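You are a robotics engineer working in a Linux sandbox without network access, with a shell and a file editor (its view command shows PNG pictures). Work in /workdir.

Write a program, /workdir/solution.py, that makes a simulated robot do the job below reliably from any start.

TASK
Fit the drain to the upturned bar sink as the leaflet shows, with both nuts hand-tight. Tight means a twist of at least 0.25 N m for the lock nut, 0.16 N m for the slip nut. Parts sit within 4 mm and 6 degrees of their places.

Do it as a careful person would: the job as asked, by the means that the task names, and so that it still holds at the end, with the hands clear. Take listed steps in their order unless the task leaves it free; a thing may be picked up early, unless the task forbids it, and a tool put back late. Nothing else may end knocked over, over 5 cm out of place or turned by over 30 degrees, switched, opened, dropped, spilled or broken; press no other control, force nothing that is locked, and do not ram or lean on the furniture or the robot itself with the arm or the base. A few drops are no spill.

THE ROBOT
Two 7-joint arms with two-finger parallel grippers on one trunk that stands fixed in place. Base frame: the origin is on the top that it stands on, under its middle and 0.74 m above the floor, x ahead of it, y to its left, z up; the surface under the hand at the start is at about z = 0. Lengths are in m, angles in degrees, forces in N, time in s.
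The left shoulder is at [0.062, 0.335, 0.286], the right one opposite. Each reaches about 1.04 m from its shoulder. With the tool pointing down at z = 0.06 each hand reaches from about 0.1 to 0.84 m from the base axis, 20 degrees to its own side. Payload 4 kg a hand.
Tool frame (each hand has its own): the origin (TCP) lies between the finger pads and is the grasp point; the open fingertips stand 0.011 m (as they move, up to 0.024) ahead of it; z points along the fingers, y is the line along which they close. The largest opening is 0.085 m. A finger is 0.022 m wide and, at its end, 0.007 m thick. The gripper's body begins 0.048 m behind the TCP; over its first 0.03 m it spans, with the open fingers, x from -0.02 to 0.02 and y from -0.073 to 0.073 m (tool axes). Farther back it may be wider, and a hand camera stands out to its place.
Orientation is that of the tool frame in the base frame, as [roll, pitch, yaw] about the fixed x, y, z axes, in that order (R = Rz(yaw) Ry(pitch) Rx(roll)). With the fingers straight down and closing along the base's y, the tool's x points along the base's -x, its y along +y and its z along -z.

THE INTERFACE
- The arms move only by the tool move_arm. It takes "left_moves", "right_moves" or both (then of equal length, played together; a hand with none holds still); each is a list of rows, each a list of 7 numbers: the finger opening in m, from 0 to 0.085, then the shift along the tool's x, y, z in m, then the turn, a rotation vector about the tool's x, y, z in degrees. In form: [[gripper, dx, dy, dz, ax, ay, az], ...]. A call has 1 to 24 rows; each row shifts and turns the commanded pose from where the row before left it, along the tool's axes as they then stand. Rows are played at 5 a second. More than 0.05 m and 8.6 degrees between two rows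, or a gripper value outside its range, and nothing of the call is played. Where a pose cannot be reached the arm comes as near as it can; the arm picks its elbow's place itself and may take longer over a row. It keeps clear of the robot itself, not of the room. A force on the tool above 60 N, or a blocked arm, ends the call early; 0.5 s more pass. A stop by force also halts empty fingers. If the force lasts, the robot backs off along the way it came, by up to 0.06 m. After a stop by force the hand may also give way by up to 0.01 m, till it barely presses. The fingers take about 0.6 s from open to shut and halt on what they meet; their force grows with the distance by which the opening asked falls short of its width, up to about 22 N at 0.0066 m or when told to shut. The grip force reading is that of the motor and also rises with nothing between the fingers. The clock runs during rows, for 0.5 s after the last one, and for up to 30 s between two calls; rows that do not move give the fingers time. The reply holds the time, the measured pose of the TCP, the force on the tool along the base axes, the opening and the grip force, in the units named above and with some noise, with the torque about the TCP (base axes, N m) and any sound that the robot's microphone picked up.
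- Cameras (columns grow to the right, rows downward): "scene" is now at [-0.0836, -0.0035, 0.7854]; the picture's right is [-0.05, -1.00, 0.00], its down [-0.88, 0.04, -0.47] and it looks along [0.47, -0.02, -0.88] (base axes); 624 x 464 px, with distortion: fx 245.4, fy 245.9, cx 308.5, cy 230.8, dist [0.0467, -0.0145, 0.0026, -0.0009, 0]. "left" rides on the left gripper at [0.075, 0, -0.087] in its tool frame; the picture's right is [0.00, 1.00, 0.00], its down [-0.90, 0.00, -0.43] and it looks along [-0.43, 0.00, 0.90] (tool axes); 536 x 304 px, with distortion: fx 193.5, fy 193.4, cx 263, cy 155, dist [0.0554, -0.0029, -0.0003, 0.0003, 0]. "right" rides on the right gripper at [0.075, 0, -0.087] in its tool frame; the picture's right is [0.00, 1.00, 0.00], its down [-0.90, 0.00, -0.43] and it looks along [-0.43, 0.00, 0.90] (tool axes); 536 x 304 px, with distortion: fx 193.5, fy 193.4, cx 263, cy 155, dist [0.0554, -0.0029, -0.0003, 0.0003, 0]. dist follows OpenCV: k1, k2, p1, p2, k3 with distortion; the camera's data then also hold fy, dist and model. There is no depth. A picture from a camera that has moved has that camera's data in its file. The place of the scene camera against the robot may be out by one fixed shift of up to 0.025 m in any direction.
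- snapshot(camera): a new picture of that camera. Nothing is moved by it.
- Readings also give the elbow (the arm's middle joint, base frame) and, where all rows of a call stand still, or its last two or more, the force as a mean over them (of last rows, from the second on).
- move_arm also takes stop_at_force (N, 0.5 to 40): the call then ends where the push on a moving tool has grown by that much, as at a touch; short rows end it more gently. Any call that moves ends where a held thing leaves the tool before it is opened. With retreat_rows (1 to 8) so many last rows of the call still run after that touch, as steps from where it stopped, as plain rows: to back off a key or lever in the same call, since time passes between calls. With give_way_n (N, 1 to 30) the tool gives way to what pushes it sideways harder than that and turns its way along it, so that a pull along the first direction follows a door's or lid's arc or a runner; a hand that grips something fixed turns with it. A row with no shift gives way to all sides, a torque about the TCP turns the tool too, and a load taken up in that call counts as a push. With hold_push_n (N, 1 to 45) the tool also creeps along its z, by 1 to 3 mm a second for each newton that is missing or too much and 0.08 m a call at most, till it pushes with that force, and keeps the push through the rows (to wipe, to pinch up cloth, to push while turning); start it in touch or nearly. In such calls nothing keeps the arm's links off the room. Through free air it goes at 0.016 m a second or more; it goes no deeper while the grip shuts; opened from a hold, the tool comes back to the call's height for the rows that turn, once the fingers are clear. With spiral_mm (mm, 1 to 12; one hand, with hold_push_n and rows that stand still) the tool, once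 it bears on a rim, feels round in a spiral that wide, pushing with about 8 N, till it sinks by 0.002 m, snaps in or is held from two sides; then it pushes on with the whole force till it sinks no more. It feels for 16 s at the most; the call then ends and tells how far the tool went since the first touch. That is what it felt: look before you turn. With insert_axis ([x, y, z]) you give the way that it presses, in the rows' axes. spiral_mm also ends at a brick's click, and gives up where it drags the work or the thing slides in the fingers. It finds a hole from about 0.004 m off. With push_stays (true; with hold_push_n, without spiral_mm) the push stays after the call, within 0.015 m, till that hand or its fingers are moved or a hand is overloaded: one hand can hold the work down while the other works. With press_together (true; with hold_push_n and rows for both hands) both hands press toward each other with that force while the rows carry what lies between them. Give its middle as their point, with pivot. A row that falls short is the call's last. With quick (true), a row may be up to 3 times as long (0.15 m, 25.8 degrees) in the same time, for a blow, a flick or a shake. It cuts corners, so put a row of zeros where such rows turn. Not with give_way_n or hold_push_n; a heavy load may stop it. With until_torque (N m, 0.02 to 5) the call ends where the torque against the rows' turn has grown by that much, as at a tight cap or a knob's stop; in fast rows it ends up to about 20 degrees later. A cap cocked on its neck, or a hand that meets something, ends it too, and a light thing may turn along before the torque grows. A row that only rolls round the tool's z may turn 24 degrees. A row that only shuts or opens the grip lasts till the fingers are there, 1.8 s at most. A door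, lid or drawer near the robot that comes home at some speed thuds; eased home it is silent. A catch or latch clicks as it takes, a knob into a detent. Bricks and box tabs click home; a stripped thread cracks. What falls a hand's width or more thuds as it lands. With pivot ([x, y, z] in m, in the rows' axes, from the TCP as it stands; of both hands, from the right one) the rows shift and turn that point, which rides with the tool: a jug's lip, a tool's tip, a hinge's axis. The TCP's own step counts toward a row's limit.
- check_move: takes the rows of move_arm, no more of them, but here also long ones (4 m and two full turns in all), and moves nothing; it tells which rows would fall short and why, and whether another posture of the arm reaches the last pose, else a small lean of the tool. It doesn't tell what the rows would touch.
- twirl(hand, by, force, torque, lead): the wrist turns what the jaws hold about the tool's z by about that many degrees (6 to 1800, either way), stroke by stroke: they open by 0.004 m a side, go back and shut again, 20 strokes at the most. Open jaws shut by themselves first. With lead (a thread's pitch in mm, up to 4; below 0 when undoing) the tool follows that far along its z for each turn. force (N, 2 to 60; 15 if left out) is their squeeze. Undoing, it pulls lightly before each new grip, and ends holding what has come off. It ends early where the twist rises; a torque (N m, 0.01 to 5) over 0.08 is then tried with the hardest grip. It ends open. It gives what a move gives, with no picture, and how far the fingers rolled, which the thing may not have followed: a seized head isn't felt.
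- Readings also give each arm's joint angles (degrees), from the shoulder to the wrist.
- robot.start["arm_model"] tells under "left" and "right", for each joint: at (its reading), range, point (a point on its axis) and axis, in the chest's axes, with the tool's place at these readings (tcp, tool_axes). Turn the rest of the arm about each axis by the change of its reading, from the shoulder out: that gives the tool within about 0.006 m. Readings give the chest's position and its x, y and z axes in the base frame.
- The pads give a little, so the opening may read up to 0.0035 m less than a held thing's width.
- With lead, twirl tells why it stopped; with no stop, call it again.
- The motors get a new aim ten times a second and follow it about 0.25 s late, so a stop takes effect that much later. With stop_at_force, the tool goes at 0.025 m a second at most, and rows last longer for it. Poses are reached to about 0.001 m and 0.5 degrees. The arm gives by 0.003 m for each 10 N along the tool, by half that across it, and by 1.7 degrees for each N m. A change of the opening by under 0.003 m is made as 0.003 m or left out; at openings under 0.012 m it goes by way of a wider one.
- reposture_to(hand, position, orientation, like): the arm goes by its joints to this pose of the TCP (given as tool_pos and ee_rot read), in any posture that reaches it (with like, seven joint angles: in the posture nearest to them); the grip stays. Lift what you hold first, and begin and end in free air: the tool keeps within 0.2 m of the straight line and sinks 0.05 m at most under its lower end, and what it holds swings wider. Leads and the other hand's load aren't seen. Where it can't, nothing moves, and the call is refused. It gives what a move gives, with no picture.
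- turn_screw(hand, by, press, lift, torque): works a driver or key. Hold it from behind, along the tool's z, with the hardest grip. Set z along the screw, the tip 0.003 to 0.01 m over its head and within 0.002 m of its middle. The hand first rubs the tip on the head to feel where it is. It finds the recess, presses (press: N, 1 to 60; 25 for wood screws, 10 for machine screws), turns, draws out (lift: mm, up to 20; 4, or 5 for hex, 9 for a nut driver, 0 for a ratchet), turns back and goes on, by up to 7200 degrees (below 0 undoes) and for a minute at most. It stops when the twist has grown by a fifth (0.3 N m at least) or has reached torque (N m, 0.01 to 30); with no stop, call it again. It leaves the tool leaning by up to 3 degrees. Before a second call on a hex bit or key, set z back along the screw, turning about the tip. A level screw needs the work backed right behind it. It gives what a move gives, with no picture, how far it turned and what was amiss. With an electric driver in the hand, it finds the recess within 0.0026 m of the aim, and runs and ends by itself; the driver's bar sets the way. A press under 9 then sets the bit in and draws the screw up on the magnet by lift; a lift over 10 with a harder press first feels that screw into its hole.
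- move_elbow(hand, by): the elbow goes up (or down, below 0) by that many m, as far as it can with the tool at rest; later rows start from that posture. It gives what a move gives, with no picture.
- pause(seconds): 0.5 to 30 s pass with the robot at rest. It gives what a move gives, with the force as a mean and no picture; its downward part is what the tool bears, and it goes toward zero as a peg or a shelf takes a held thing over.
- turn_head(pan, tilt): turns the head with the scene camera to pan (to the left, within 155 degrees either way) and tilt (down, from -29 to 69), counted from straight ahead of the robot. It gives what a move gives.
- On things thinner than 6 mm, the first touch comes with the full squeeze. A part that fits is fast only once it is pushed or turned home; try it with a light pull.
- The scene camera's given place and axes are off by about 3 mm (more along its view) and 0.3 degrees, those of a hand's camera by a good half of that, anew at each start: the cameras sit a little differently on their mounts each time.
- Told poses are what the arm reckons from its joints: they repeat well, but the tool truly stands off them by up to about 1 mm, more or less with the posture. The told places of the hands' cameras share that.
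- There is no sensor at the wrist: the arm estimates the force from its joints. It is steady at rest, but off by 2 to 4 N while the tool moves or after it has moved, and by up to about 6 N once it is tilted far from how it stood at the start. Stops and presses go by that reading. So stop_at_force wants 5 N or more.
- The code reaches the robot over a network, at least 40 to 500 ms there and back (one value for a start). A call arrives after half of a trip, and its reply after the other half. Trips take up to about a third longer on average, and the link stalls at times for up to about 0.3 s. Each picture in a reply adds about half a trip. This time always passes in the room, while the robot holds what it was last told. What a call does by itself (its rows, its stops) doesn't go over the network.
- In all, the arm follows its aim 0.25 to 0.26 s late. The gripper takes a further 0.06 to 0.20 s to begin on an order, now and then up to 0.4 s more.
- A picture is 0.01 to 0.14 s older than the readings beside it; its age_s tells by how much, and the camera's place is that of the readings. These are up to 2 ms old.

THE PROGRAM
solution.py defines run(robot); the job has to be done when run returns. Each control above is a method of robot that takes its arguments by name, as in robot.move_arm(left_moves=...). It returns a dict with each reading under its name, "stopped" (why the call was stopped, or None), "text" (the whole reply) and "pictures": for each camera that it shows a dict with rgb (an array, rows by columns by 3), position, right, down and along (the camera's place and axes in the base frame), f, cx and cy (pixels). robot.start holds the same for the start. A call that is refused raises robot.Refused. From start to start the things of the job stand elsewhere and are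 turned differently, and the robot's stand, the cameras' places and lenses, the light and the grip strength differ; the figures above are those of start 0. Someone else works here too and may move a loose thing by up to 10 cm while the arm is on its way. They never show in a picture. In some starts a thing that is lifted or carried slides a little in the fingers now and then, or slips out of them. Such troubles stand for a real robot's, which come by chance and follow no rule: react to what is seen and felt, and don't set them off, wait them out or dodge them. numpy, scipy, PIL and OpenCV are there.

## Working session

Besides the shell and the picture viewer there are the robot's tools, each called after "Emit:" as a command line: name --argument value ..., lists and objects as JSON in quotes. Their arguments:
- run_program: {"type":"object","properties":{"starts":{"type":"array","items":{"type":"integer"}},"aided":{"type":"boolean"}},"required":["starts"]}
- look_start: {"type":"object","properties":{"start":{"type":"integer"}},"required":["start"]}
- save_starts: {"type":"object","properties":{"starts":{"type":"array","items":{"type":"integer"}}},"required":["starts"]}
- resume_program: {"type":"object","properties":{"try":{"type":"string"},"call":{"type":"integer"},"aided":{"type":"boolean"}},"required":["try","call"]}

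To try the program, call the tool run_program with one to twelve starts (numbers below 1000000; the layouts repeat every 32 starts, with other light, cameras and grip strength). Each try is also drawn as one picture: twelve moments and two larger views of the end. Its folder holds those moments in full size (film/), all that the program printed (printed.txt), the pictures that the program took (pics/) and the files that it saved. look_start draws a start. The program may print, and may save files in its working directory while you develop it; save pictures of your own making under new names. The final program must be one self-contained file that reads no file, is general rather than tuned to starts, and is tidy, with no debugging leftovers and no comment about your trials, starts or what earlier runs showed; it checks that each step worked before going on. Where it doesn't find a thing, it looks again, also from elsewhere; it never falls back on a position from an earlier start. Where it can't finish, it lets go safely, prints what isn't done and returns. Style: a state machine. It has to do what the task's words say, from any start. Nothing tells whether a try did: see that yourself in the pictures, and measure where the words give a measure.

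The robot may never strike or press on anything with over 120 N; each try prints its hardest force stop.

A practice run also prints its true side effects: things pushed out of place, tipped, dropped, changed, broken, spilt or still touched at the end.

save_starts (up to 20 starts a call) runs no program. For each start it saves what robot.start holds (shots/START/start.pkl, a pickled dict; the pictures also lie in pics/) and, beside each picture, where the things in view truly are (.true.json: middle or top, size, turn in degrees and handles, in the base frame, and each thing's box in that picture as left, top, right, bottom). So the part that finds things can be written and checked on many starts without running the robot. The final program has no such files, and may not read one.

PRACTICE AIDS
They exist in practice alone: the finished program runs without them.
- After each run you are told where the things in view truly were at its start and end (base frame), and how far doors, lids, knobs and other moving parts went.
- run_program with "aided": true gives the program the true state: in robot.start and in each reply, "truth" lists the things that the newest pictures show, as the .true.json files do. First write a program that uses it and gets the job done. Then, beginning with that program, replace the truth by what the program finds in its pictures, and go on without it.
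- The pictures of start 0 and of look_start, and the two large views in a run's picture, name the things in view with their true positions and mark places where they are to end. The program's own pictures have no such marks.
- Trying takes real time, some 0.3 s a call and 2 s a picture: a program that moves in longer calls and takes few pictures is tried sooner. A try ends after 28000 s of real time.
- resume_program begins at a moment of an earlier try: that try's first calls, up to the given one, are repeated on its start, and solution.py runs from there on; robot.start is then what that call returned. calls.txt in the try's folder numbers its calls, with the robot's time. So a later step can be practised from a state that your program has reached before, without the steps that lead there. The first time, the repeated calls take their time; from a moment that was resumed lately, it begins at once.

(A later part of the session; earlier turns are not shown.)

```bash
cd /workdir; cat src/c_vision.py src/d_room.py
```

```text
# ---------------------------------------------------------------------------- pictures

TABLE_COLOUR = np.array([1.25, 1.0, 0.74], np.float32)     # where grey has equal channels


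class Picture:
    """A colour-balanced picture and its camera. mount corrects the camera's told place."""

    def __init__(self, data, mount, hand=None, opening=None):
        self.told = Pose(np.array(data["position"], float),
                         np.column_stack([data[k] for k in ("right", "down", "along")]))
        self.focal = np.array([data["f"], data.get("fy", data["f"])])
        self.middle = np.array([data["cx"], data["cy"]])
        self.lens = np.array(data.get("dist", np.zeros(5)), float)
        self.hand, self.opening = hand, opening
        self.remount(mount)
        self.size = np.array(data["rgb"].shape[1::-1])
        self.cover = np.zeros(data["rgb"].shape[:2], np.uint8)      # 1 gripper, 2 border
        if hand is not None:
            for block in gripper_blocks(opening):
                corners = self.pixels(hand.outward(block), clip=False).round().astype(np.int32)
                cv2.fillConvexPoly(self.cover, cv2.convexHull(corners), 1)
            self.cover = cv2.dilate(self.cover, np.ones((5, 5), np.uint8))
        self.cover = np.pad(self.cover[3:-3, 3:-3], 3, constant_values=2)
        self.balance(data["rgb"].astype(np.float32) + 1)
        self.slopes = {}

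    def remount(self, mount):
        self.camera = self.told.carrying(Pose(mount[:3], turn(mount[3:])))

    def balance(self, rgb):
        """Scale the colours by the table's, and note where the bare table shows."""
        soft = cv2.blur(rgb, (3, 3))
        red, blue = np.log(soft[..., 0] / soft[..., 1]), np.log(soft[..., 2] / soft[..., 1])
        brown = (red > 0.1) & (red < 0.45) & (blue < -0.15) & (blue > -0.55) & (soft[..., 1] > 45)
        table = np.median(soft[brown], axis=0) if brown.mean() > 0.02 else 115 * TABLE_COLOUR
        self.colour = rgb * (TABLE_COLOUR / table)
        self.table = ((np.abs(red - np.log(table[0] / table[1])) < 0.075)
                      & (np.abs(blue - np.log(table[2] / table[1])) < 0.12)
                      & (np.abs(np.log(soft[..., 1] / table[1])) < 0.45))

    def pixels(self, points, clip=True):
        local = self.camera.inward(points)
        depth = np.maximum(local[..., 2], 1e-3)
        x, y = local[..., 0] / depth, local[..., 1] / depth
        r2 = np.minimum(x * x + y * y, 3.0)
        k1, k2, p1, p2, k3 = self.lens
        scale = 1 + r2 * (k1 + r2 * (k2 + r2 * k3)) + 2 * (p1 * y + p2 * x) * (r2 < 3)
        uv = np.stack([x * scale + p2 * r2, y * scale + p1 * r2], -1) * self.focal + self.middle
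        return np.clip(uv, 0, self.size - 1) if clip else uv

    def at(self, image, uv):
        index = (uv + 0.5).astype(np.intp)
        return image[index[..., 1], index[..., 0]]

    def sees(self, points, uv=None):
        """Which points are in the picture and not behind the gripper."""
        cover = self.at(self.cover, self.pixels(points) if uv is None else uv)
        if self.hand is None:
            return cover == 0
        between_jaws = np.abs((points - self.hand.p) @ self.hand.R[:, 1]) < self.opening / 2
        return cover <= between_jaws

    def shows_table(self, points):
        """Whether bare table shows where these points would be."""
        return np.mean(self.sees(points) & self.at(self.table, self.pixels(points))) > 0.8

    def ground(self, z, step):
        """Points on the level z, one for each step x step pixels."""
        uv = np.mgrid[2:self.size[0] - 2:step, 2:self.size[1] - 2:step].reshape(2, -1).T
        uv = uv[self.at(self.cover, uv) == 0]
        matrix = np.array([[self.focal[0], 0, self.middle[0]], [0, self.focal[1], self.middle[1]],
                           [0, 0, 1]])
        flat = cv2.undistortPoints(uv[:, None].astype(float), matrix, self.lens)[:, 0]
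        rays = np.column_stack([flat, np.ones(len(flat))]) @ self.camera.R.T
        rays = rays[unit(rays)[:, 2] < -0.3]
        return self.camera.p + rays * ((z - self.camera.p[2]) / rays[:, 2:])

    def tinted(self, tint):
        return self.colour @ np.array(TINTS[tint][0], np.float32)

    def slope(self, tint):
        """Per pixel, the way in which the tint falls off: a vector of length 0 to 1."""
        if tint not in self.slopes:
            field = cv2.GaussianBlur(np.maximum(self.tinted(tint), TINTS[tint][1]), (0, 0), 0.8)
            fall = -np.dstack(np.gradient(field)[::-1])
            weak = 0.05 if tint in ("bright", "dark", "light") else 0.02
            self.slopes[tint] = fall / np.hypot(length(fall), weak)[..., None]
        return self.slopes[tint]

    def trace(self, outline, pose):
        """An outline's pixels, and its normals toward the weaker tint."""
        uv, along, across = (self.pixels(pose.outward(outline.points + 1e-4 * step), clip=False)
                             for step in (0, outline.tangents, outline.falls))
        normals = unit(along - uv) @ np.array([[0.0, 1.0], [-1.0, 0.0]])
        return uv, normals * np.sign(np.sum(normals * (across - uv), axis=1))[:, None]

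    def match(self, outline, pose, tint, shifts=np.zeros((1, 3)), either=False):
        """How well the outline lies on edges, from 0 to 1, for each shift of the pose.

        With either, a border against the background may be darker or brighter."""
        if len(outline.points) < 8:
            return np.zeros(len(shifts))
        points = pose.outward(outline.points) + shifts[:, None]
        uv, normals = self.pixels(points), self.trace(outline, pose)[1]
        agree = np.zeros(uv.shape[:2])
        for name, own in ((tint, outline.free), ("light", ~outline.free)):
            agree[:, own] = np.sum(self.at(self.slope(name), uv[:, own]) * normals[own], axis=-1)
        agree = np.where(outline.free & either, np.abs(agree), agree)
        seen = self.sees(points, uv)
        return np.sum(agree * seen, axis=1) / np.maximum(seen.sum(axis=1), 0.5 * len(normals))

    def edges(self, outline, pose, tint, reach, either=False):
        """The edges within reach pixels of an outline: model points, pixels and normals."""
        outline = outline.only(self.sees(pose.outward(outline.points)))
        uv, normals = self.trace(outline, pose)
        steps = np.arange(-reach - 1, reach + 1.1, 0.5)
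        line = uv[:, None] + steps[:, None] * normals[:, None]
        values = np.where(outline.free[:, None], *(
            ndimage.map_coordinates(cv2.GaussianBlur(self.tinted(name), (0, 0), 0.6),
                                    [line[..., 1], line[..., 0]], order=1)
            for name in (tint, "light")))
        fall, steps = values[:, :-2] - values[:, 2:], steps[1:-1]
        fall = np.where((outline.free & either)[:, None], np.abs(fall), fall)
        peaks = (fall[:, 1:-1] >= fall[:, :-2]) & (fall[:, 1:-1] > fall[:, 2:]) & (fall[:, 1:-1] > 0.025)
        merit = peaks * np.sqrt(np.abs(fall[:, 1:-1])) / (1 + (steps[1:-1] / reach) ** 2)
        best, found = merit.argmax(axis=1) + 1, peaks.any(axis=1)
        before, top, after = (fall[np.arange(len(uv)), best + k] for k in (-1, 0, 1))
        offset = steps[best] + 0.25 * (before - after) / np.minimum(before - 2 * top + after, -1e-9)
        return outline.points[found], (uv + offset[:, None] * normals)[found], normals[found]


def solve(misses, x, spread):
    """Robust least squares on misses in pixels, with a prior of that spread about zero."""
    for _ in range(4):
        miss = misses(x)
        slopes = np.column_stack([(misses(x + step) - miss) * 100 for step in np.diag(spread / 100)])
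        weighted = slopes.T / (1 + (miss / 0.6) ** 2)
        x = x - spread * np.linalg.solve(weighted @ slopes + 2 * np.eye(len(x)),
                                         weighted @ miss + 2 * x / spread)
    return x


def edge_misses(picture, pose, edges):
    points, uv, normals = edges
    return np.sum((picture.pixels(pose.outward(points), clip=False) - uv) * normals, axis=1)


def nudged(pose, x, axes=np.eye(3), pivot=np.zeros(3)):
    """The pose shifted by x[:3] and turned by x[3:] along axes, about a point of its own."""
    R = turn(axes @ x[3:]) @ pose.R
    return Pose(pose.outward(pivot) + axes @ x[:3] - R @ pivot, R)


def fit(picture, outline_at, tint, guess, spread, axes=np.eye(3), pivot=np.zeros(3), either=False):
    """Draw a pose onto the edges in a picture. Gives its match and the pose."""
    x, spread, pose = np.zeros(6), np.maximum(spread, 1e-6), guess
    for reach in (3, 2, 1.5):
        edges = picture.edges(outline_at(pose), pose, tint, reach, either)
        x = solve(lambda x: edge_misses(picture, nudged(guess, x, axes, pivot), edges), x, spread)
        pose = nudged(guess, x, axes, pivot)
    return picture.match(outline_at(pose), pose, tint, either=either)[0], pose


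def fit_part(picture, part, guess, spread, others=(), axes=np.eye(3), either=False):
    return fit(picture, lambda pose: part_outline(part, pose, picture.camera.p, others, 0.002),
               part.tint, guess, spread, axes, part.height / 2 * UP, either)


def fit_sink(picture, guess, others=()):
    return fit(picture, lambda pose: pad_outline(pose, picture.camera.p, others), "dark", guess,
               (0.03, 0.03, 0, 0, 0, 10))


def search_sink(picture):
    """Where in a picture the sink's top is most likely to be."""
    cell, half = 0.004, 28
    x, y = np.mgrid[-0.2:1.0:cell, -0.8:0.8:cell]
    level = np.dstack([x, y, np.full_like(x, SINK_TOP)])
    uv = picture.pixels(level).astype(np.float32)
    flat = cv2.remap(np.minimum(picture.tinted("bright"), 1.6), uv[..., 0], uv[..., 1],
                     cv2.INTER_LINEAR)
    flat[~picture.sees(level)] = 1.0
    offsets = np.dstack(np.mgrid[-half:half + 1, -half:half + 1]) * cell
    best = (-np.inf, None)
    for yaw in range(0, 180, 5):
        out, along = np.abs(offsets @ heading(yaw)[:2]), np.abs(offsets @ heading(yaw + 90)[:2])
        pads = (out > PAD_SPAN[0]) & (out < PAD_SPAN[1]) & (along < PAD_HALF)
        steel = ~pads & (np.maximum(out, along) < 0.108) & (length(offsets) > 0.06)
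        dark, bright, square = (cv2.filter2D(image, -1, (mask / mask.sum()).astype(np.float32))
                                for image, mask in ((flat, pads), (flat, steel), (flat ** 2, steel)))
        merit = bright - dark - np.sqrt(np.maximum(square - bright ** 2, 0))
        peak = np.unravel_index(merit.argmax(), merit.shape)
        if merit[peak] > best[0]:
            best = (merit[peak], Pose(level[peak], turn(yaw * UP)))
    return best[1]


def lying(part, middle, axis):
    """The pose of a part with this axis that rests on the level of middle, below that point."""
    R = frame_along(axis)
    rise = np.max(-(part.profile[:, 1] - part.height / 2) * axis[2]
                  + part.profile[:, 0] * length(axis[:2]))
    return Pose(middle + rise * UP - part.height / 2 * axis, R)


def search_part(picture, part, axis, spots):
    """The best few of the spots for a part that rests there with this axis: match and pose."""
    if not len(spots):
        return []
    either = spots[0, 2] >= SINK_TOP - 0.001
    tiles = (picture.pixels(spots) // 64) @ [1, 100]
    merit = np.zeros(len(spots))
    for tile in np.unique(tiles):
        here = np.flatnonzero(tiles == tile)
        middle = spots[here].mean(axis=0)
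        pose = lying(part, middle, axis)
        outline = part_outline(part, pose, picture.camera.p, (), part.radius / 4.5)
        merit[here] = picture.match(outline, pose, part.tint, spots[here] - middle, either)
    poses = []
    while len(poses) < 6 and merit.max() > 0.28:
        best = spots[merit.argmax()]
        poses.append((merit.max(), lying(part, best, axis)))
        merit[length(spots - best) < 0.015] = 0
    return poses


# ---------------------------------------------------------------------------- the room

def rod(start, end, radius):
    """A cylinder, as foot, axis, length and radius, that covers both ends."""
    axis = unit(end - start)
    return start - radius * axis, axis, length(end - start) + 2 * radius, radius


def cylinders(part, pose):
    """Cylinders that together cover a part."""
    found = []
    for (r0, z0, _), (r1, z1, _) in zip(part.profile, part.profile[1:]):
        pieces = 0 if z1 <= z0 else 1 if r0 == r1 else 3
        for k in range(pieces):
            radius = max(r0 + (r1 - r0) * k / pieces, part.width / 2)
            found.append((pose.outward((z0 + (z1 - z0) * k / pieces) * UP), pose.axis,
                          (z1 - z0) / pieces, radius))
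    return found


def cylinder_gap(points, foot, axis, extent, radius):
    offset = points - foot
    along = offset @ axis
    aside = np.sqrt(np.maximum(np.sum(offset * offset, axis=-1) - along ** 2, 0))
    return np.hypot(np.maximum(aside - radius, 0), np.maximum(np.maximum(-along, along - extent), 0))


def excess(value, scale):
    return (np.maximum(value, 0) / scale) ** 2


class Room:
    """What is known to stand where, and where the pictures have shown free space."""
    CELL = 0.0125
    CORNER = np.array([-0.5, -1.0])
    LEVELS = np.array([0.0, 0.04, 0.09, 0.14, 0.20, 0.30])
    SINKAGE = 0.004     # fingertips may come this much nearer to what a part lies on

    def __init__(self, shoulders, pan):
        self.shoulders, self.pan = shoulders, pan
        self.sink = None
        self.fitted = {}        # part on the outlet: height of its foot
        self.loose = {}         # other part: its pose
        self.last_seen = {}     # part: where to begin looking for it
        self.cells = np.pad(np.dstack(np.mgrid[:128, :160]) * self.CELL + self.CORNER,
                            ((0, 0), (0, 0), (0, 1)))
        self.free = np.zeros((len(self.LEVELS) - 1, 128, 160), bool)
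        self.bounds = self.leeway = None

    def on_outlet(self, z):
        return Pose(np.array([*self.sink.p[:2], z]), np.eye(3))

    def stack(self, without=None):
        return [(part, self.on_outlet(z)) for part, z in {OUTLET: SINK_TOP, **self.fitted}.items()
                if part is not without]

    def stack_top(self):
        return max(pose.p[2] + part.height for part, pose in self.stack())

    def on_drain(self, part, pose):
        """Whether a loose part is round the outlet or on it."""
        return length((pose.outward(part.height / 2 * UP) - self.sink.p)[:2]) < 0.02 + part.radius

    def beside_sink(self, points):
        """How far points lie outside the bowl's wall; negative within it."""
        half = np.interp(points[..., 2], (0, SINK_TOP), SINK_HALF)[..., None]
        over = np.abs(self.sink.inward(points)[..., :2]) - half + 0.04
        return length(np.maximum(over, 0)) - 0.04

    def depth_within(self, points, without=None):
        """How deep points would be within the sink or the drain; the drain's mouth is open."""
        z, stack = points[:, 2], self.stack(without)
        girth = np.max([part.radius_at(z - pose.p[2]) for part, pose in stack], axis=0)
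        in_drain = np.minimum(girth - length((points - self.sink.p)[:, :2]),
                              max(pose.p[2] + part.height for part, pose in stack) - 0.008 - z)
        return np.maximum(in_drain, np.minimum(-self.beside_sink(points), SINK_TOP - z))

    def behind_sink(self, points, eye):
        rays = eye - points
        return np.any([(self.beside_sink(points + rays * ((z - points[:, 2:]) / rays[:, 2:])) < 0)
                       & (points[:, 2] < z - 0.01) for z in (0.04, 0.08, SINK_TOP)], axis=0)

    def screens(self, part):
        """The things that may hide a part, or be mistaken for it."""
        return self.stack(without=part) + [(other, pose) for other, pose in self.loose.items()
                                           if other is not part and other in (SHELL, TAILPIECE)]

    def trunk(self):
        ahead = heading(self.pan)
        return [(np.zeros(3), UP, 0.09, 0.052),
                rod(0.045 * ahead + 0.1 * UP, -0.085 * ahead + 0.1 * UP, 0.028),
                rod(0.1 * UP, -0.17 * ahead + 0.78 * UP, 0.024)]

    def gaps(self, points, without=None, extra=()):
        """The distances of points from the sink and from each other solid thing."""
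        solids = [self.trunk(), [c for item in self.stack(without) for c in cylinders(*item)]]
        solids += [[(shoulder * [1, 1, 0], UP, 0.34, 0.048)] for shoulder in self.shoulders]
        solids += [cylinders(part, pose) for part, pose in self.loose.items() if part is not without]
        solids += [list(extra)] if extra else []
        above = points[..., 2] - SINK_TOP + self.SINKAGE
        return np.array([np.hypot(np.maximum(self.beside_sink(points), 0), np.maximum(above, 0))]
                        + [np.min([cylinder_gap(points, *c) for c in solid], axis=0)
                           for solid in solids])

    def note(self, picture):
        """Whatever lies between a camera and bare table is free, and so is the air above it."""
        bare = cv2.morphologyEx((picture.table & (picture.cover == 0)).astype(np.uint8),
                                cv2.MORPH_OPEN, np.ones((5, 5), np.uint8))
        for level, z in enumerate(self.LEVELS[:-1]):
            self.free[level:] |= picture.at(bare, picture.pixels(self.cells + z * UP)) > 0
        patches = ndimage.label(ndimage.binary_opening(self.free[0], np.ones((3, 3))))[0]
        areas = np.bincount(patches.ravel()) * (np.arange(patches.max() + 1) > 0)
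        table = self.cells[areas[patches] > 0.2 * areas.max()]
        around = [shoulder + circle(0.15, 0) for shoulder in self.shoulders]
        self.bounds = ConvexHull(np.vstack([table] + around)[:, :2]).equations
        known = self.beside_sink(self.cells) < 0.035
        for place, radius in ([(s, 0.07) for s in self.shoulders] + [(np.zeros(3), 0.12)]
                              + [(pose.p, part.radius + 0.025) for part, pose in self.loose.items()]):
            known |= length((self.cells - place)[..., :2]) < radius
        known |= self.inside(self.cells) < 0
        self.leeway = np.array([ndimage.distance_transform_edt(free | known) * self.CELL
                                for free in self.free])

    def inside(self, points):
        """How far points lie within the table's edge, beyond which there may be a wall."""
        return -np.max(points[..., :2] @ self.bounds[:, :2].T + self.bounds[:, 2], axis=-1)

    def clearings(self, near):
        """Spots of bare table with room all round, nearest first."""
        roomy = ndimage.distance_transform_edt(self.free[0]) * self.CELL > 0.075
        spots = self.cells[::3, ::3][roomy[::3, ::3]]
        spots = spots[(self.gaps(spots).min(axis=0) > 0.09) & (self.inside(spots) > 0.12)]
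        return spots[np.argsort(length(spots - near))]

    def doubt(self, points, radii):
        """A cost for each set of balls that comes near the table's edge or unknown things."""
        cell = np.clip(np.round((points[..., :2] - self.CORNER) / self.CELL).astype(int), 0,
                       np.array(self.free.shape[1:]) - 1)
        level = np.searchsorted(self.LEVELS[1:], points[..., 2] - radii)
        cost = excess(0.04 - np.min(self.inside(points) - radii, axis=-1), 0.02)
        for k, leeway in enumerate(self.leeway):
            gap = np.where(level == k, leeway[cell[..., 0], cell[..., 1]] - radii, 1.0)
            cost += excess(0.035 - np.maximum(gap.min(axis=-1), 0), 0.02)
        return cost
```

```bash
cd /workdir; cat src/e_arm.py src/f_eyes.py
```

```text
# ---------------------------------------------------------------------------- the arms

UPPER_ARM, FOREARM, WRIST = 0.421, 0.314, 0.3095
# Balls that cover the hand behind its palm, with its camera: x, y, z and radius.
HAND_BALLS = np.array([(0.083, -0.01, -0.10, 0.026), (0.083, 0.01, -0.10, 0.026),
                       (0.06, -0.025, -0.16, 0.03), (0.06, 0.025, -0.16, 0.03),
                       (-0.035, 0, -0.103, 0.028), (0, 0, -0.11, 0.04), (0, 0, -0.16, 0.045),
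                       (0, 0, -0.21, 0.045), (0, 0, -0.26, 0.045), (0, 0, -0.31, 0.05)])
SNUG, ROOMY = 0.003, 0.018      # least gap to other things at a grasp, and on the way
STANDOFF = 0.075                # from the last look at a part to the grasp


def backed(pose, by):
    return pose.moved(-by * pose.axis)


class Setback(Exception):
    """A step did not work; the job has to look how things stand and try again."""


class Link:
    """The robot's controls and its latest readings."""

    def __init__(self, robot):
        self.robot = robot
        self.readings = robot.start

    def call(self, control, **arguments):
        try:
            reply = getattr(self.robot, control)(**arguments)
        except self.robot.Refused as refusal:
            raise Setback(f"{control} was refused: {refusal}") from refusal
        if "left_tool_pos" in reply:
            self.readings = reply
        return reply


class Arm:
    def __init__(self, link, name):
        self.link, self.name = link, name
        self.sense = 1 if name == "right" else -1       # of the first and the last joint
        start = link.readings
        self.shoulder = np.add(start["chest position"], start["arm_model"][name]["point"][1])
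        self.shoulder[:2] = start["arm_model"][name]["point"][0][:2]
        self.room = self.other = None
        self.aim = self.pose            # the commanded pose, which the rows build on
        self.jaws = WIDEST
        self.mount = np.zeros(6)
        self.calibrated = False
        self.load = self.held = None    # the part in the jaws, and its pose in the tool frame
        self.gripped = 0.0              # the opening at which the jaws closed on it

    def reading(self, name):
        return self.link.readings[f"{self.name}_{name}"]

    @property
    def pose(self):
        axes = Rotation.from_euler("xyz", self.reading("ee_rot"), degrees=True).as_matrix()
        return Pose(np.array(self.reading("tool_pos"), float), axes)

    @property
    def opening(self):
        return self.reading("opening")

    @property
    def joints(self):
        return np.array(self.reading("joint angles"), float)

    @property
    def slant(self):
        """The lean of the tool at which the held part stands upright."""
        return np.degrees(np.arctan2(self.held.axis[0], -self.held.axis[2]))

    def picture(self):
        data = self.link.call("snapshot", camera=self.name)["pictures"][self.name]
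        return Picture(data, self.mount, self.pose, self.opening)

    def links(self):
        """Cylinders that cover this arm as it stands."""
        pose, elbow = self.pose, np.array(self.reading("elbow"))
        wrist = pose.p - WRIST * pose.axis
        return [rod(self.shoulder, elbow, 0.05), rod(elbow, wrist, 0.05),
                rod(wrist, pose.outward([0.03, 0, -0.06]), 0.075)]

    # ---- planning

    def elbows(self, wrists):
        """Where the elbow is for each place of the wrist, when it is kept high."""
        reach = wrists - self.shoulder
        span = length(reach)
        cosine = (UPPER_ARM ** 2 + span ** 2 - FOREARM ** 2) / (2 * UPPER_ARM * span)
        rise = (np.arcsin(reach[..., 2] / span) + np.arccos(np.clip(cosine, -1, 1)))[..., None]
        return self.shoulder + UPPER_ARM * (np.cos(rise) * unit(reach * [1, 1, 0]) + np.sin(rise) * UP)

    def burden(self, poses, margin, opening=None, without=None, alone=False, passing=False):
        """A cost for each tool pose: infinite out of reach or within margin of something.

        The part named by without is no obstacle; with alone, the other arm will make way."""
        p, R = np.array([pose.p for pose in poses]), np.array([pose.R for pose in poses])
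        wrist = p - WRIST * R[:, :, 2]
        reach, elbow = wrist - self.shoulder, self.elbows(wrist)
        span = length(reach)
        bend = np.degrees(np.arccos(np.clip(np.sum(unit(wrist - elbow) * R[:, :, 2], axis=1), -1, 1)))
        twist = np.abs(wrap(bearing(R[:, :, 1].T) + 90 - bearing(reach.T))) * (not passing)

        corners = gripper_blocks(self.jaws_width() if opening is None else opening)
        if self.load:
            corners += [self.held.outward(circle(r, z)) for r, z, _ in self.load.profile[1::2]]
        balls = np.vstack([np.pad(np.vstack(corners), ((0, 0), (0, 1))), HAND_BALLS])
        points = np.concatenate([p[:, None] + np.einsum("nij,kj->nki", R, balls[:, :3]),
                                 np.stack([elbow, (elbow + wrist) / 2], axis=1)], axis=1)
        radii = np.append(balls[:, 3], [0.05, 0.05])
        other = [(self.other.shoulder, UP, 0.3, 0.05)] if alone else self.other.links()
        gaps = np.min(self.room.gaps(points, without, other) - radii, axis=-1)
        over_table = np.min(points[..., 2] - radii, axis=1) + Room.SINKAGE

        cost = (excess(0.30 - span, 0.025) + excess(span - 0.65, 0.04) + excess(bend - 95, 12)
                + excess(35 - bend, 7) + excess(twist - 80, 35) + excess(0.03 - gaps, 0.012).sum(axis=0)
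                + self.room.doubt(points, radii))
        fits = ((span > 0.258) & (span < 0.718) & (bend < 113) & (twist < 150)
                & (np.abs(bearing(reach.T)) < 165) & (gaps.min(axis=0) > margin) & (over_table > margin))
        return np.where(fits, cost, np.inf)

    def jaws_width(self):
        return self.opening if self.load else self.jaws

    def polar(self, pose):
        """A pose as the wrist's bearing and distance from the shoulder, height, twist and lean."""
        reach = pose.p - WRIST * pose.axis - self.shoulder
        return np.array([bearing(reach), length(reach[:2]), pose.p[2],
                         wrap(pose.yaw - bearing(reach)), pose.lean])

    def from_polar(self, around, out, z, twist, lean):
        R = attitude(around + twist, lean)
        p = self.shoulder + out * heading(around) + WRIST * R[:, 2]
        return Pose(np.array([p[0], p[1], z]), R)

    def sweep(self, first, last):
        """Poses between two polar poses."""
        count = 1 + int(np.max(np.abs(last - first) / (7, 0.03, 0.04, 15, 10)))
        return [self.from_polar(*step) for step in np.linspace(first, last, count + 1)[1:]]

    def routes(self, goal):
        """Ways to the goal, best first: up, round the shoulder, and down."""
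        first, last = self.polar(self.aim), self.polar(goal)
        wound = self.sense * self.joints[6]
        first[3] = wound + wrap(first[3] - wound)
        high = max(first[2], last[2], 0.37)
        found = []
        for start, end, out in itertools.product(
                {min(first[2] + rise, high) for rise in (0, 0.05, 0.11, 0.2, 1)},
                {min(last[2] + rise, high) for rise in (0, 0.08, 1)}, (None, 0.19, 0.3, 0.42)):
            if out and min(start, end) < high:
                continue
            stops = [np.array([*first[:2], start, *first[3:]]), np.array([*last[:2], end, *last[3:]])]
            if out:
                stops[1:1] = [np.array([stop[0], out, high, stop[3], 0]) for stop in stops]
            up = self.sweep(first, stops[0]) if start > first[2] else []
            across = [pose for a, b in zip(stops, stops[1:]) for pose in self.sweep(a, b)]
            route = up + across + (self.sweep(stops[-1], last) if end > last[2] else [])
            cost = self.crossing_cost(route[:-1], goal)
            if min(start, end) == high and not out:
                cost = min(cost, 1000)
            travel = sum(length(b.p - a.p) for a, b in zip([self.aim] + route, route))
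            found.append((cost + 2 * travel, route[:-1] + [goal]))
        return [route for cost, route in sorted(found, key=rating) if np.isfinite(cost)]

    def crossing_cost(self, poses, goal):
        """The cost of passing these poses; straight above the ends a snug gap will do."""
        if not poses:
            return 0.0
        at_ends = [min(length((pose.p - end.p)[:2]) + end.apart(pose)[1] / 200
                       for end in (self.aim, goal)) < 0.02 for pose in poses]
        cost = self.burden(poses, np.where(at_ends, -0.001, ROOMY), passing=True)
        return np.max(np.where(at_ends & np.isfinite(cost), 0, cost))

    # ---- moving

    def rows(self, poses):
        steps = [b.seen_from(a) for a, b in zip([self.aim] + poses, poses)]
        return [[float(v) for v in (self.jaws, *step.p,
                                    *Rotation.from_matrix(step.R).as_rotvec(degrees=True))]
                for step in steps]

    def can_follow(self, poses):
        poses = poses[::-1][::-(-len(poses) // 24)][::-1]
        try:
            reply = self.link.call("check_move", **{f"{self.name}_moves": self.rows(poses)})
        except Setback:
            return False
        return "would fall short" not in reply["text"]

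    def follow(self, poses, step=0.035, swing=8.0, **guards):
        """Play a path. Gives why it was stopped, if it was."""
        aims = []
        for a, b in zip([self.aim] + poses, poses):
            count = int(np.max(np.divide(a.apart(b), (step, swing)))) + 1
            aims += [a.toward(b, (k + 1) / count) for k in range(count)]
        for k in range(0, len(aims), 24):
            batch = aims[k:k + 24]
            reply = self.link.call("move_arm", **{f"{self.name}_moves": self.rows(batch)}, **guards)
            far, angle = self.pose.apart(batch[-1])
            self.aim = self.pose if reply["stopped"] or far > 0.002 or angle > 1.5 else batch[-1]
            self.check_hold(reply)
            if reply["stopped"] or far > 0.012 or angle > 6:
                return reply["stopped"] or "the arm fell short"
        return None

    def go(self, poses, **pace):
        stopped = self.follow(poses, **pace)
        if stopped:
            raise Setback(f"the {self.name} arm was stopped: {stopped}")

    def settle(self, goal):
        """Go straight to a nearby pose and take out what is left of the error."""
        self.go([goal, goal], step=0.015, swing=5)
        far, angle = self.pose.apart(goal)
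        if far > 0.0008 or angle > 0.8:
            self.aim = self.pose
            self.go([goal, goal])

    def route_to(self, goal, then=()):
        """A route that the arm can follow, and the poses after it; None if there is none."""
        return next((route for route in self.routes(goal)[:3]
                     if self.can_follow(route + list(then))), None)

    def travel(self, goals, onward=lambda goal: (), opening=None):
        """Go to the first of these poses that can be got to, and be gone on from."""
        self.jaws = opening or self.jaws
        for goal in goals:
            route = self.route_to(goal, onward(goal))
            if route:
                for k in range(0, len(route), 9):
                    self.go(route[k:k + 9], step=0.03 if self.load else 0.045)
                    self.straighten()
                self.go([goal])
                return goal
        raise Setback(f"the {self.name} hand has no way to where it is needed")

    def straighten(self):
        """Bring a strayed elbow back up, so that the arm stands as it was planned."""
        wrist = self.aim.outward(-WRIST * UP)
        around, upper = bearing(wrist - self.shoulder), self.elbows(wrist) - self.shoulder
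        regular = [self.sense * around, np.degrees(np.arctan2(upper @ heading(around), upper[2])), 0]
        for _ in range(int((abs(self.joints[2]) + 15) // 35)):
            like = self.joints
            like[:3] += min(1, 35 / (abs(like[2]) + 1)) * (regular - like[:3])
            try:
                reply = self.link.call(
                    "reposture_to", hand=self.name, position=self.aim.p.tolist(), like=like.tolist(),
                    orientation=Rotation.from_matrix(self.aim.R).as_euler("xyz", degrees=True).tolist())
            except Setback:
                return
            if reply["stopped"]:
                self.aim = self.pose
            self.check_hold(reply)

    def feel_toward(self, goal, force=8.0, step=0.005):
        """Go slowly toward a pose. Tells whether something was touched on the way."""
        stopped = self.follow([goal], step=step, stop_at_force=force)
        if stopped and "force" not in stopped:
            raise Setback(f"the {self.name} arm was stopped: {stopped}")
        return bool(stopped)

    def rise(self, by):
        self.go([self.aim.moved(max(by, 0) * UP)], step=0.02)

    def withdraw(self):
        """Leave a low spot: upward, or backward if the robot's own body is above."""
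        if self.can_follow([self.aim.moved(z * UP) for z in (0.03, 0.07, 0.12)]):
            self.rise(0.04)
        else:
            self.go([self.aim.moved(0.005 * UP), backed(self.aim, STANDOFF)], step=0.02)

    def set_jaws(self, opening):
        self.jaws = min(opening, WIDEST)
        self.follow([self.aim])

    def grasp(self, part, pose, width):
        """Shut the jaws on a part that has this pose."""
        self.set_jaws(0.0)
        if not width - 0.004 < self.opening < width + 0.0025:
            raise Setback(f"the jaws did not close on the {part.name}")
        held = pose.seen_from(self.pose)
        middle = held.outward(part.height / 2 * UP)
        middle[1] = np.sign(middle[1]) * WALL if part in RINGS else 0.0
        axis = unit(held.axis * [1, 0, 1])
        self.held = Pose(middle - part.height / 2 * axis, frame_along(axis))
        self.load, self.gripped = part, self.opening

    def release(self, opening):
        self.load = None
        self.set_jaws(opening)

    def twirl(self, by, torque):
        """Screw a nut on from above. Gives how far the fingers rolled and if the twist rose."""
        before = self.joints[6]
        reply = self.link.call("twirl", hand=self.name, by=by, torque=torque, lead=1000 * PITCH)
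        self.aim, self.jaws = self.pose, max(self.opening, 0.072)
        wound = self.sense * (self.joints[6] - before)
        self.go([Pose(self.aim.p, self.aim.R @ turn(share * wound * UP)) for share in (0.3, 0.6, 1)])
        if reply["stopped"] and "twist" not in reply["stopped"]:
            raise Setback(f"the nut could not be turned: {reply['stopped']}")
        return reply["fingers rolled"], bool(reply["stopped"])

    def stroke(self, arc, width, torque):
        """Shut the jaws and swing along an arc. Gives the angle swung and if the twist rose."""
        self.set_jaws(0.0)
        if abs(self.opening - width) > 0.008:
            raise Setback("the jaws did not close on the nut")
        stopped = self.follow(arc[1:], until_torque=torque)
        if stopped and "torque" not in stopped and "twist" not in stopped:
            raise Setback(f"the nut could not be turned: {stopped}")
        return abs(wrap(self.pose.yaw - arc[0].yaw)), bool(stopped)

    def check_hold(self, reply):
        if self.load and ("left the tool" in (reply["stopped"] or "") or self.opening < 0.5 * self.gripped):
            part, self.load = self.load, None
            self.room.last_seen[part] = self.pose.outward(self.held.p)
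            raise Setback(f"the {part.name} slipped out of the jaws")


# ---------------------------------------------------------------------------- finding things

LEVEL = np.eye(3)[:2]
SPOKES = np.arange(0, 360, 10)          # bearings from the middle of a ring
CLOSE_MATCH, FAR_MATCH = 0.6, 0.4       # least match in a hand's picture and in the scene's


def locate_sink(room, picture, held=()):
    """Update the sink's pose from a picture. Tells whether its pads show there."""
    others = room.stack() + list(held) if room.sink else []
    for guess in (room.sink, None):
        if guess is None:
            guess, others = search_sink(picture), list(held)
        shifts = grid(0.036, 0.0015, LEVEL)
        merit = picture.match(pad_outline(guess, picture.camera.p, others), guess, "dark", shifts)
        match, pose = fit_sink(picture, guess.moved(shifts[merit.argmax()]), others)
        if match > 0.65:
            room.sink = pose
            return True
    return False


def calibrate(room, views):
    """The mount's error that makes the pads in (picture, edges) from several sides agree."""
    def misses(x):
        sink = nudged(room.sink, np.array([x[6], x[7], 0, 0, 0, x[8]]))
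        for picture, _ in views:
            picture.remount(x[:6])
        return np.concatenate([edge_misses(picture, sink, edges) for picture, edges in views])

    x = solve(misses, np.zeros(9), np.array([0.002, 0.002, 0.003, 0.2, 0.2, 0.2, 0.02, 0.02, 5]))
    room.sink = nudged(room.sink, np.array([x[6], x[7], 0, 0, 0, x[8]]))
    return x[:6]


def supports(room, picture, part, near, reach, fallen, propped):
    """Sets of spots in a picture on which a part might rest."""
    levels = [0.0] + [SINK_TOP] * fallen + [REST_TOP] * (part in RINGS or propped)
    if propped:
        levels += list(np.arange(SINK_TOP + 0.02, room.stack_top() + 0.01, 0.02))
    for z in levels:
        spots = picture.ground(z, 3 if propped else 2)
        if near is not None:
            spots = spots[length((spots - near)[:, :2]) < reach]
        from_outlet = length((spots - room.sink.p)[:, :2])
        if z > SINK_TOP:
            yield spots[from_outlet < 0.03 + part.radius / 2]
        elif z == SINK_TOP:
            yield spots[room.beside_sink(spots) < 0]
        else:
            keep = (room.beside_sink(spots) > 0) & (length(spots[:, :2]) > 0.05)
            for other, pose in room.loose.items():
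                if other is not part and other.tint == part.tint:
                    keep &= length((spots - pose.p)[:, :2]) > other.radius
            yield spots[keep & (room.inside(spots) > -0.1)]


def postures(part):
    """Sets of axes with which a part might rest, the likely ones first."""
    yield [UP], False
    if part in (WASHER, TAILPIECE, SLIP_NUT, SHELL):
        yield [-UP] + [heading(a) for a in range(0, 360, 15)] * (part is TAILPIECE), False
    tilts = (12, 25, 40) if part in RINGS + (SHELL,) else (18, 40, 65, 90)
    yield [UP] + [turn(tilt * heading(a)) @ UP for tilt in tilts for a in range(0, 360, 30)], True


def plausible(room, picture, part, pose, slack):
    """Whether a part could have this pose: it is not within anything, and most of it shows."""
    points, eye = pose.outward(part.cloud), picture.camera.p
    if room.depth_within(points, without=part).max() > slack:
        return False
    shows = picture.sees(points) & ~room.behind_sink(points, eye)
    for other, at in room.screens(part):
        shows &= cast(other, at.inward(eye), (points - eye) @ at.R)[0] > 1
    if shows.mean() < 0.55:
        return False
    face = shows & (cast(part, pose.inward(eye), (points - eye) @ pose.R)[1] > 0.5)
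    colour = picture.at(picture.colour, picture.pixels(points[face])).sum(axis=0) / max(face.sum(), 1)
    if part.tint == "bright" and colour[2] < 0.72 * colour[1]:      # brass, not steel
        return False
    if part is TAILPIECE:       # the dark pads have much the same outline
        return colour[2] > 0.87
    return len(part_outline(part, pose, eye, (), part.radius / 8).points) > 55


def fit_resting(room, picture, part, guess):
    """Fit a part near a guess; unless it is clearly propped up, it rests as in the guess."""
    others = room.screens(part)
    on_sink = guess.p[2] > SINK_TOP - 0.03
    match, pose = fit_part(picture, part, guess, (0.01, 0.01, 0, 0, 0, 8), others,
                           either=on_sink)
    if picture.hand is not None:
        better, loose = fit_part(picture, part, pose, (0.005, 0.005, 0.005, 8, 8, 8), others,
                                 either=on_sink)
        if better > match + 0.08:
            pose, match = loose, better
    if part in RINGS + (LOCK_NUT,) and pose.axis[2] < 0:
        pose = pose.carrying(Pose(part.height * UP, turn([180, 0, 0])))
    return match, pose


def sight(room, picture, part, near=None, reach=0.15, effort=1, shun=()):
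    """The pose of a part in a picture, or None."""
    match, pose = best_match(room, picture, part, near, reach, effort, shun)
    return pose if match > (FAR_MATCH if picture.hand is None else CLOSE_MATCH) else None


def best_match(room, picture, part, near=None, reach=0.15, effort=1, shun=()):
    """What looks most like a part, as match and pose. More effort tries less likely postures."""
    best = (0.0, None)
    for stage, (axes, propped) in enumerate(itertools.islice(postures(part), effort)):
        if stage == 2 and best[0] > 0.78:
            break
        guesses = []
        for spots in supports(room, picture, part, near, reach, effort > 1, propped):
            for place in shun:
                spots = spots[length((spots - place)[:, :2]) > 0.035]
            for axis in axes:
                guesses += search_part(picture, part, axis, spots)
        guesses = (guess for _, guess in sorted(guesses, key=rating, reverse=True)
                   if plausible(room, picture, part, guess, 0.012))
        for guess in itertools.islice(guesses, 4 + 3 * stage):
            match, pose = fit_resting(room, picture, part, guess)
            if match - 0.03 * stage > best[0] and plausible(room, picture, part, pose, 0.005):
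                best = (match - 0.03 * stage, pose)
    return best


def fit_held(picture, part, held):
    """Where a held part now is in the tool frame: as it was, unless it has clearly slid.

    A part between the jaws can only sink and pitch; a ring, pinched by its wall, can do more."""
    hand, ring, starts = picture.hand, part in RINGS, []
    axes, before = attitude(hand.yaw), hand.carrying(held)
    unmoved, _ = fit_part(picture, part, before, (5e-4, 5e-4, 5e-4, 0, 1, 0), (), axes, True)
    slides = np.array([(x, 0, z) for x in range(-10 * ring, 10 * ring + 1, 2)
                       for z in range(-2, 13)]) @ axes.T / 1000
    for pitch, droop in itertools.product((0, -7, 7, -14, 14, -22, 22), (0, -8, 8) if ring else [0]):
        guess = nudged(before, np.array([0, 0, 0, droop, pitch, 0]), axes, (part.grip + 0.004) * UP)
        outline = part_outline(part, guess, picture.camera.p)
        merit = picture.match(outline, guess, part.tint, slides, True) - 0.004 * abs(pitch)
        starts.append((merit.max(), guess.moved(slides[merit.argmax()])))
    spread = (0.003, 0.002, 0.003, 5, 5, 0) if ring else (7e-4, 5e-4, 0.002, 0, 3, 0)
    match, pose = fit_part(picture, part, max(starts, key=rating)[1], spread, (), axes, True)
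    return pose.seen_from(hand) if match > max(unmoved + (0.06 if ring else 0.15), 0.55) else held


def fit_seated(room, picture, part):
    """The pose of a part at its place on the outlet, square or cocked; None if it is not there."""
    seat, others = room.on_outlet(part.seat), room.stack(without=part)
    square, _ = fit_part(picture, part, seat, (4e-4, 4e-4, 0.001, 0, 0, 0), others, either=True)
    if part in NUTS:        # turning squares a nut up
        return seat if square > 0.4 else None
    guesses = [lying(part, seat.p, axis) for axis in [UP, *unit(circle(0.18, 1, 6))]]
    match, pose = max((fit_part(picture, part, guess, (0.003, 0.003, 0.003, 6, 6, 0), others,
                                either=True) for guess in guesses), key=rating)
    if match > max(square + (0.04 if part in RINGS else 0.12), CLOSE_MATCH) and not seated(room, part, pose):
        return pose
    return seat if square > 0.55 else None


def seated(room, part, pose):
    return (angle_between(pose.axis, UP) < 5 and pose.p[2] < part.seat + 0.003
            and length((pose.p - room.sink.p)[:2]) < 0.0035 and pose.p[2] > part.seat - 0.005)


def footing(picture, ring):
    """For each of SPOKES, a cost for what the fingers would meet if they pinched the ring there.

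    Edges beside the wall tell of uneven ground; on the rest, the place is between the ribs."""
    x, y = np.mgrid[-0.08:0.08:0.001, -0.08:0.08:0.001]
    level = ring.p + np.dstack([x, y, 0 * x]) @ tipped_to(ring.axis).T
    uv = picture.pixels(level).astype(np.float32)
    flat = cv2.remap(np.log(picture.tinted("light")), uv[..., 0], uv[..., 1], cv2.INTER_LINEAR)
    along_x, along_y = np.gradient(cv2.GaussianBlur(flat, (0, 0), 1.0))
    slopes = np.where(picture.sees(level), along_x + 1j * along_y, 0)
    costs = []
    for spoke in SPOKES:
        place = (x + 1j * y) * np.exp(-1j * np.radians(spoke))
        lanes = (np.abs(np.abs(place.real - WALL) - 0.018) < 0.007) & (np.abs(place.imag) < 0.016)
        costs.append(np.mean(np.abs(slopes[lanes]) ** 2) / 0.03 ** 2)
    if abs(ring.p[2] - REST_TOP) < 0.004 and angle_between(ring.axis, UP) < 5:
        ribs = np.degrees(np.angle(np.sum(slopes[np.hypot(x, y) < 0.038] ** 2))) / 2 + 90
        return np.array(costs) / 10 + np.minimum(excess(np.abs(wrap(2 * (SPOKES - ribs))) / 2, 9), 16)
    return np.array(costs)
```

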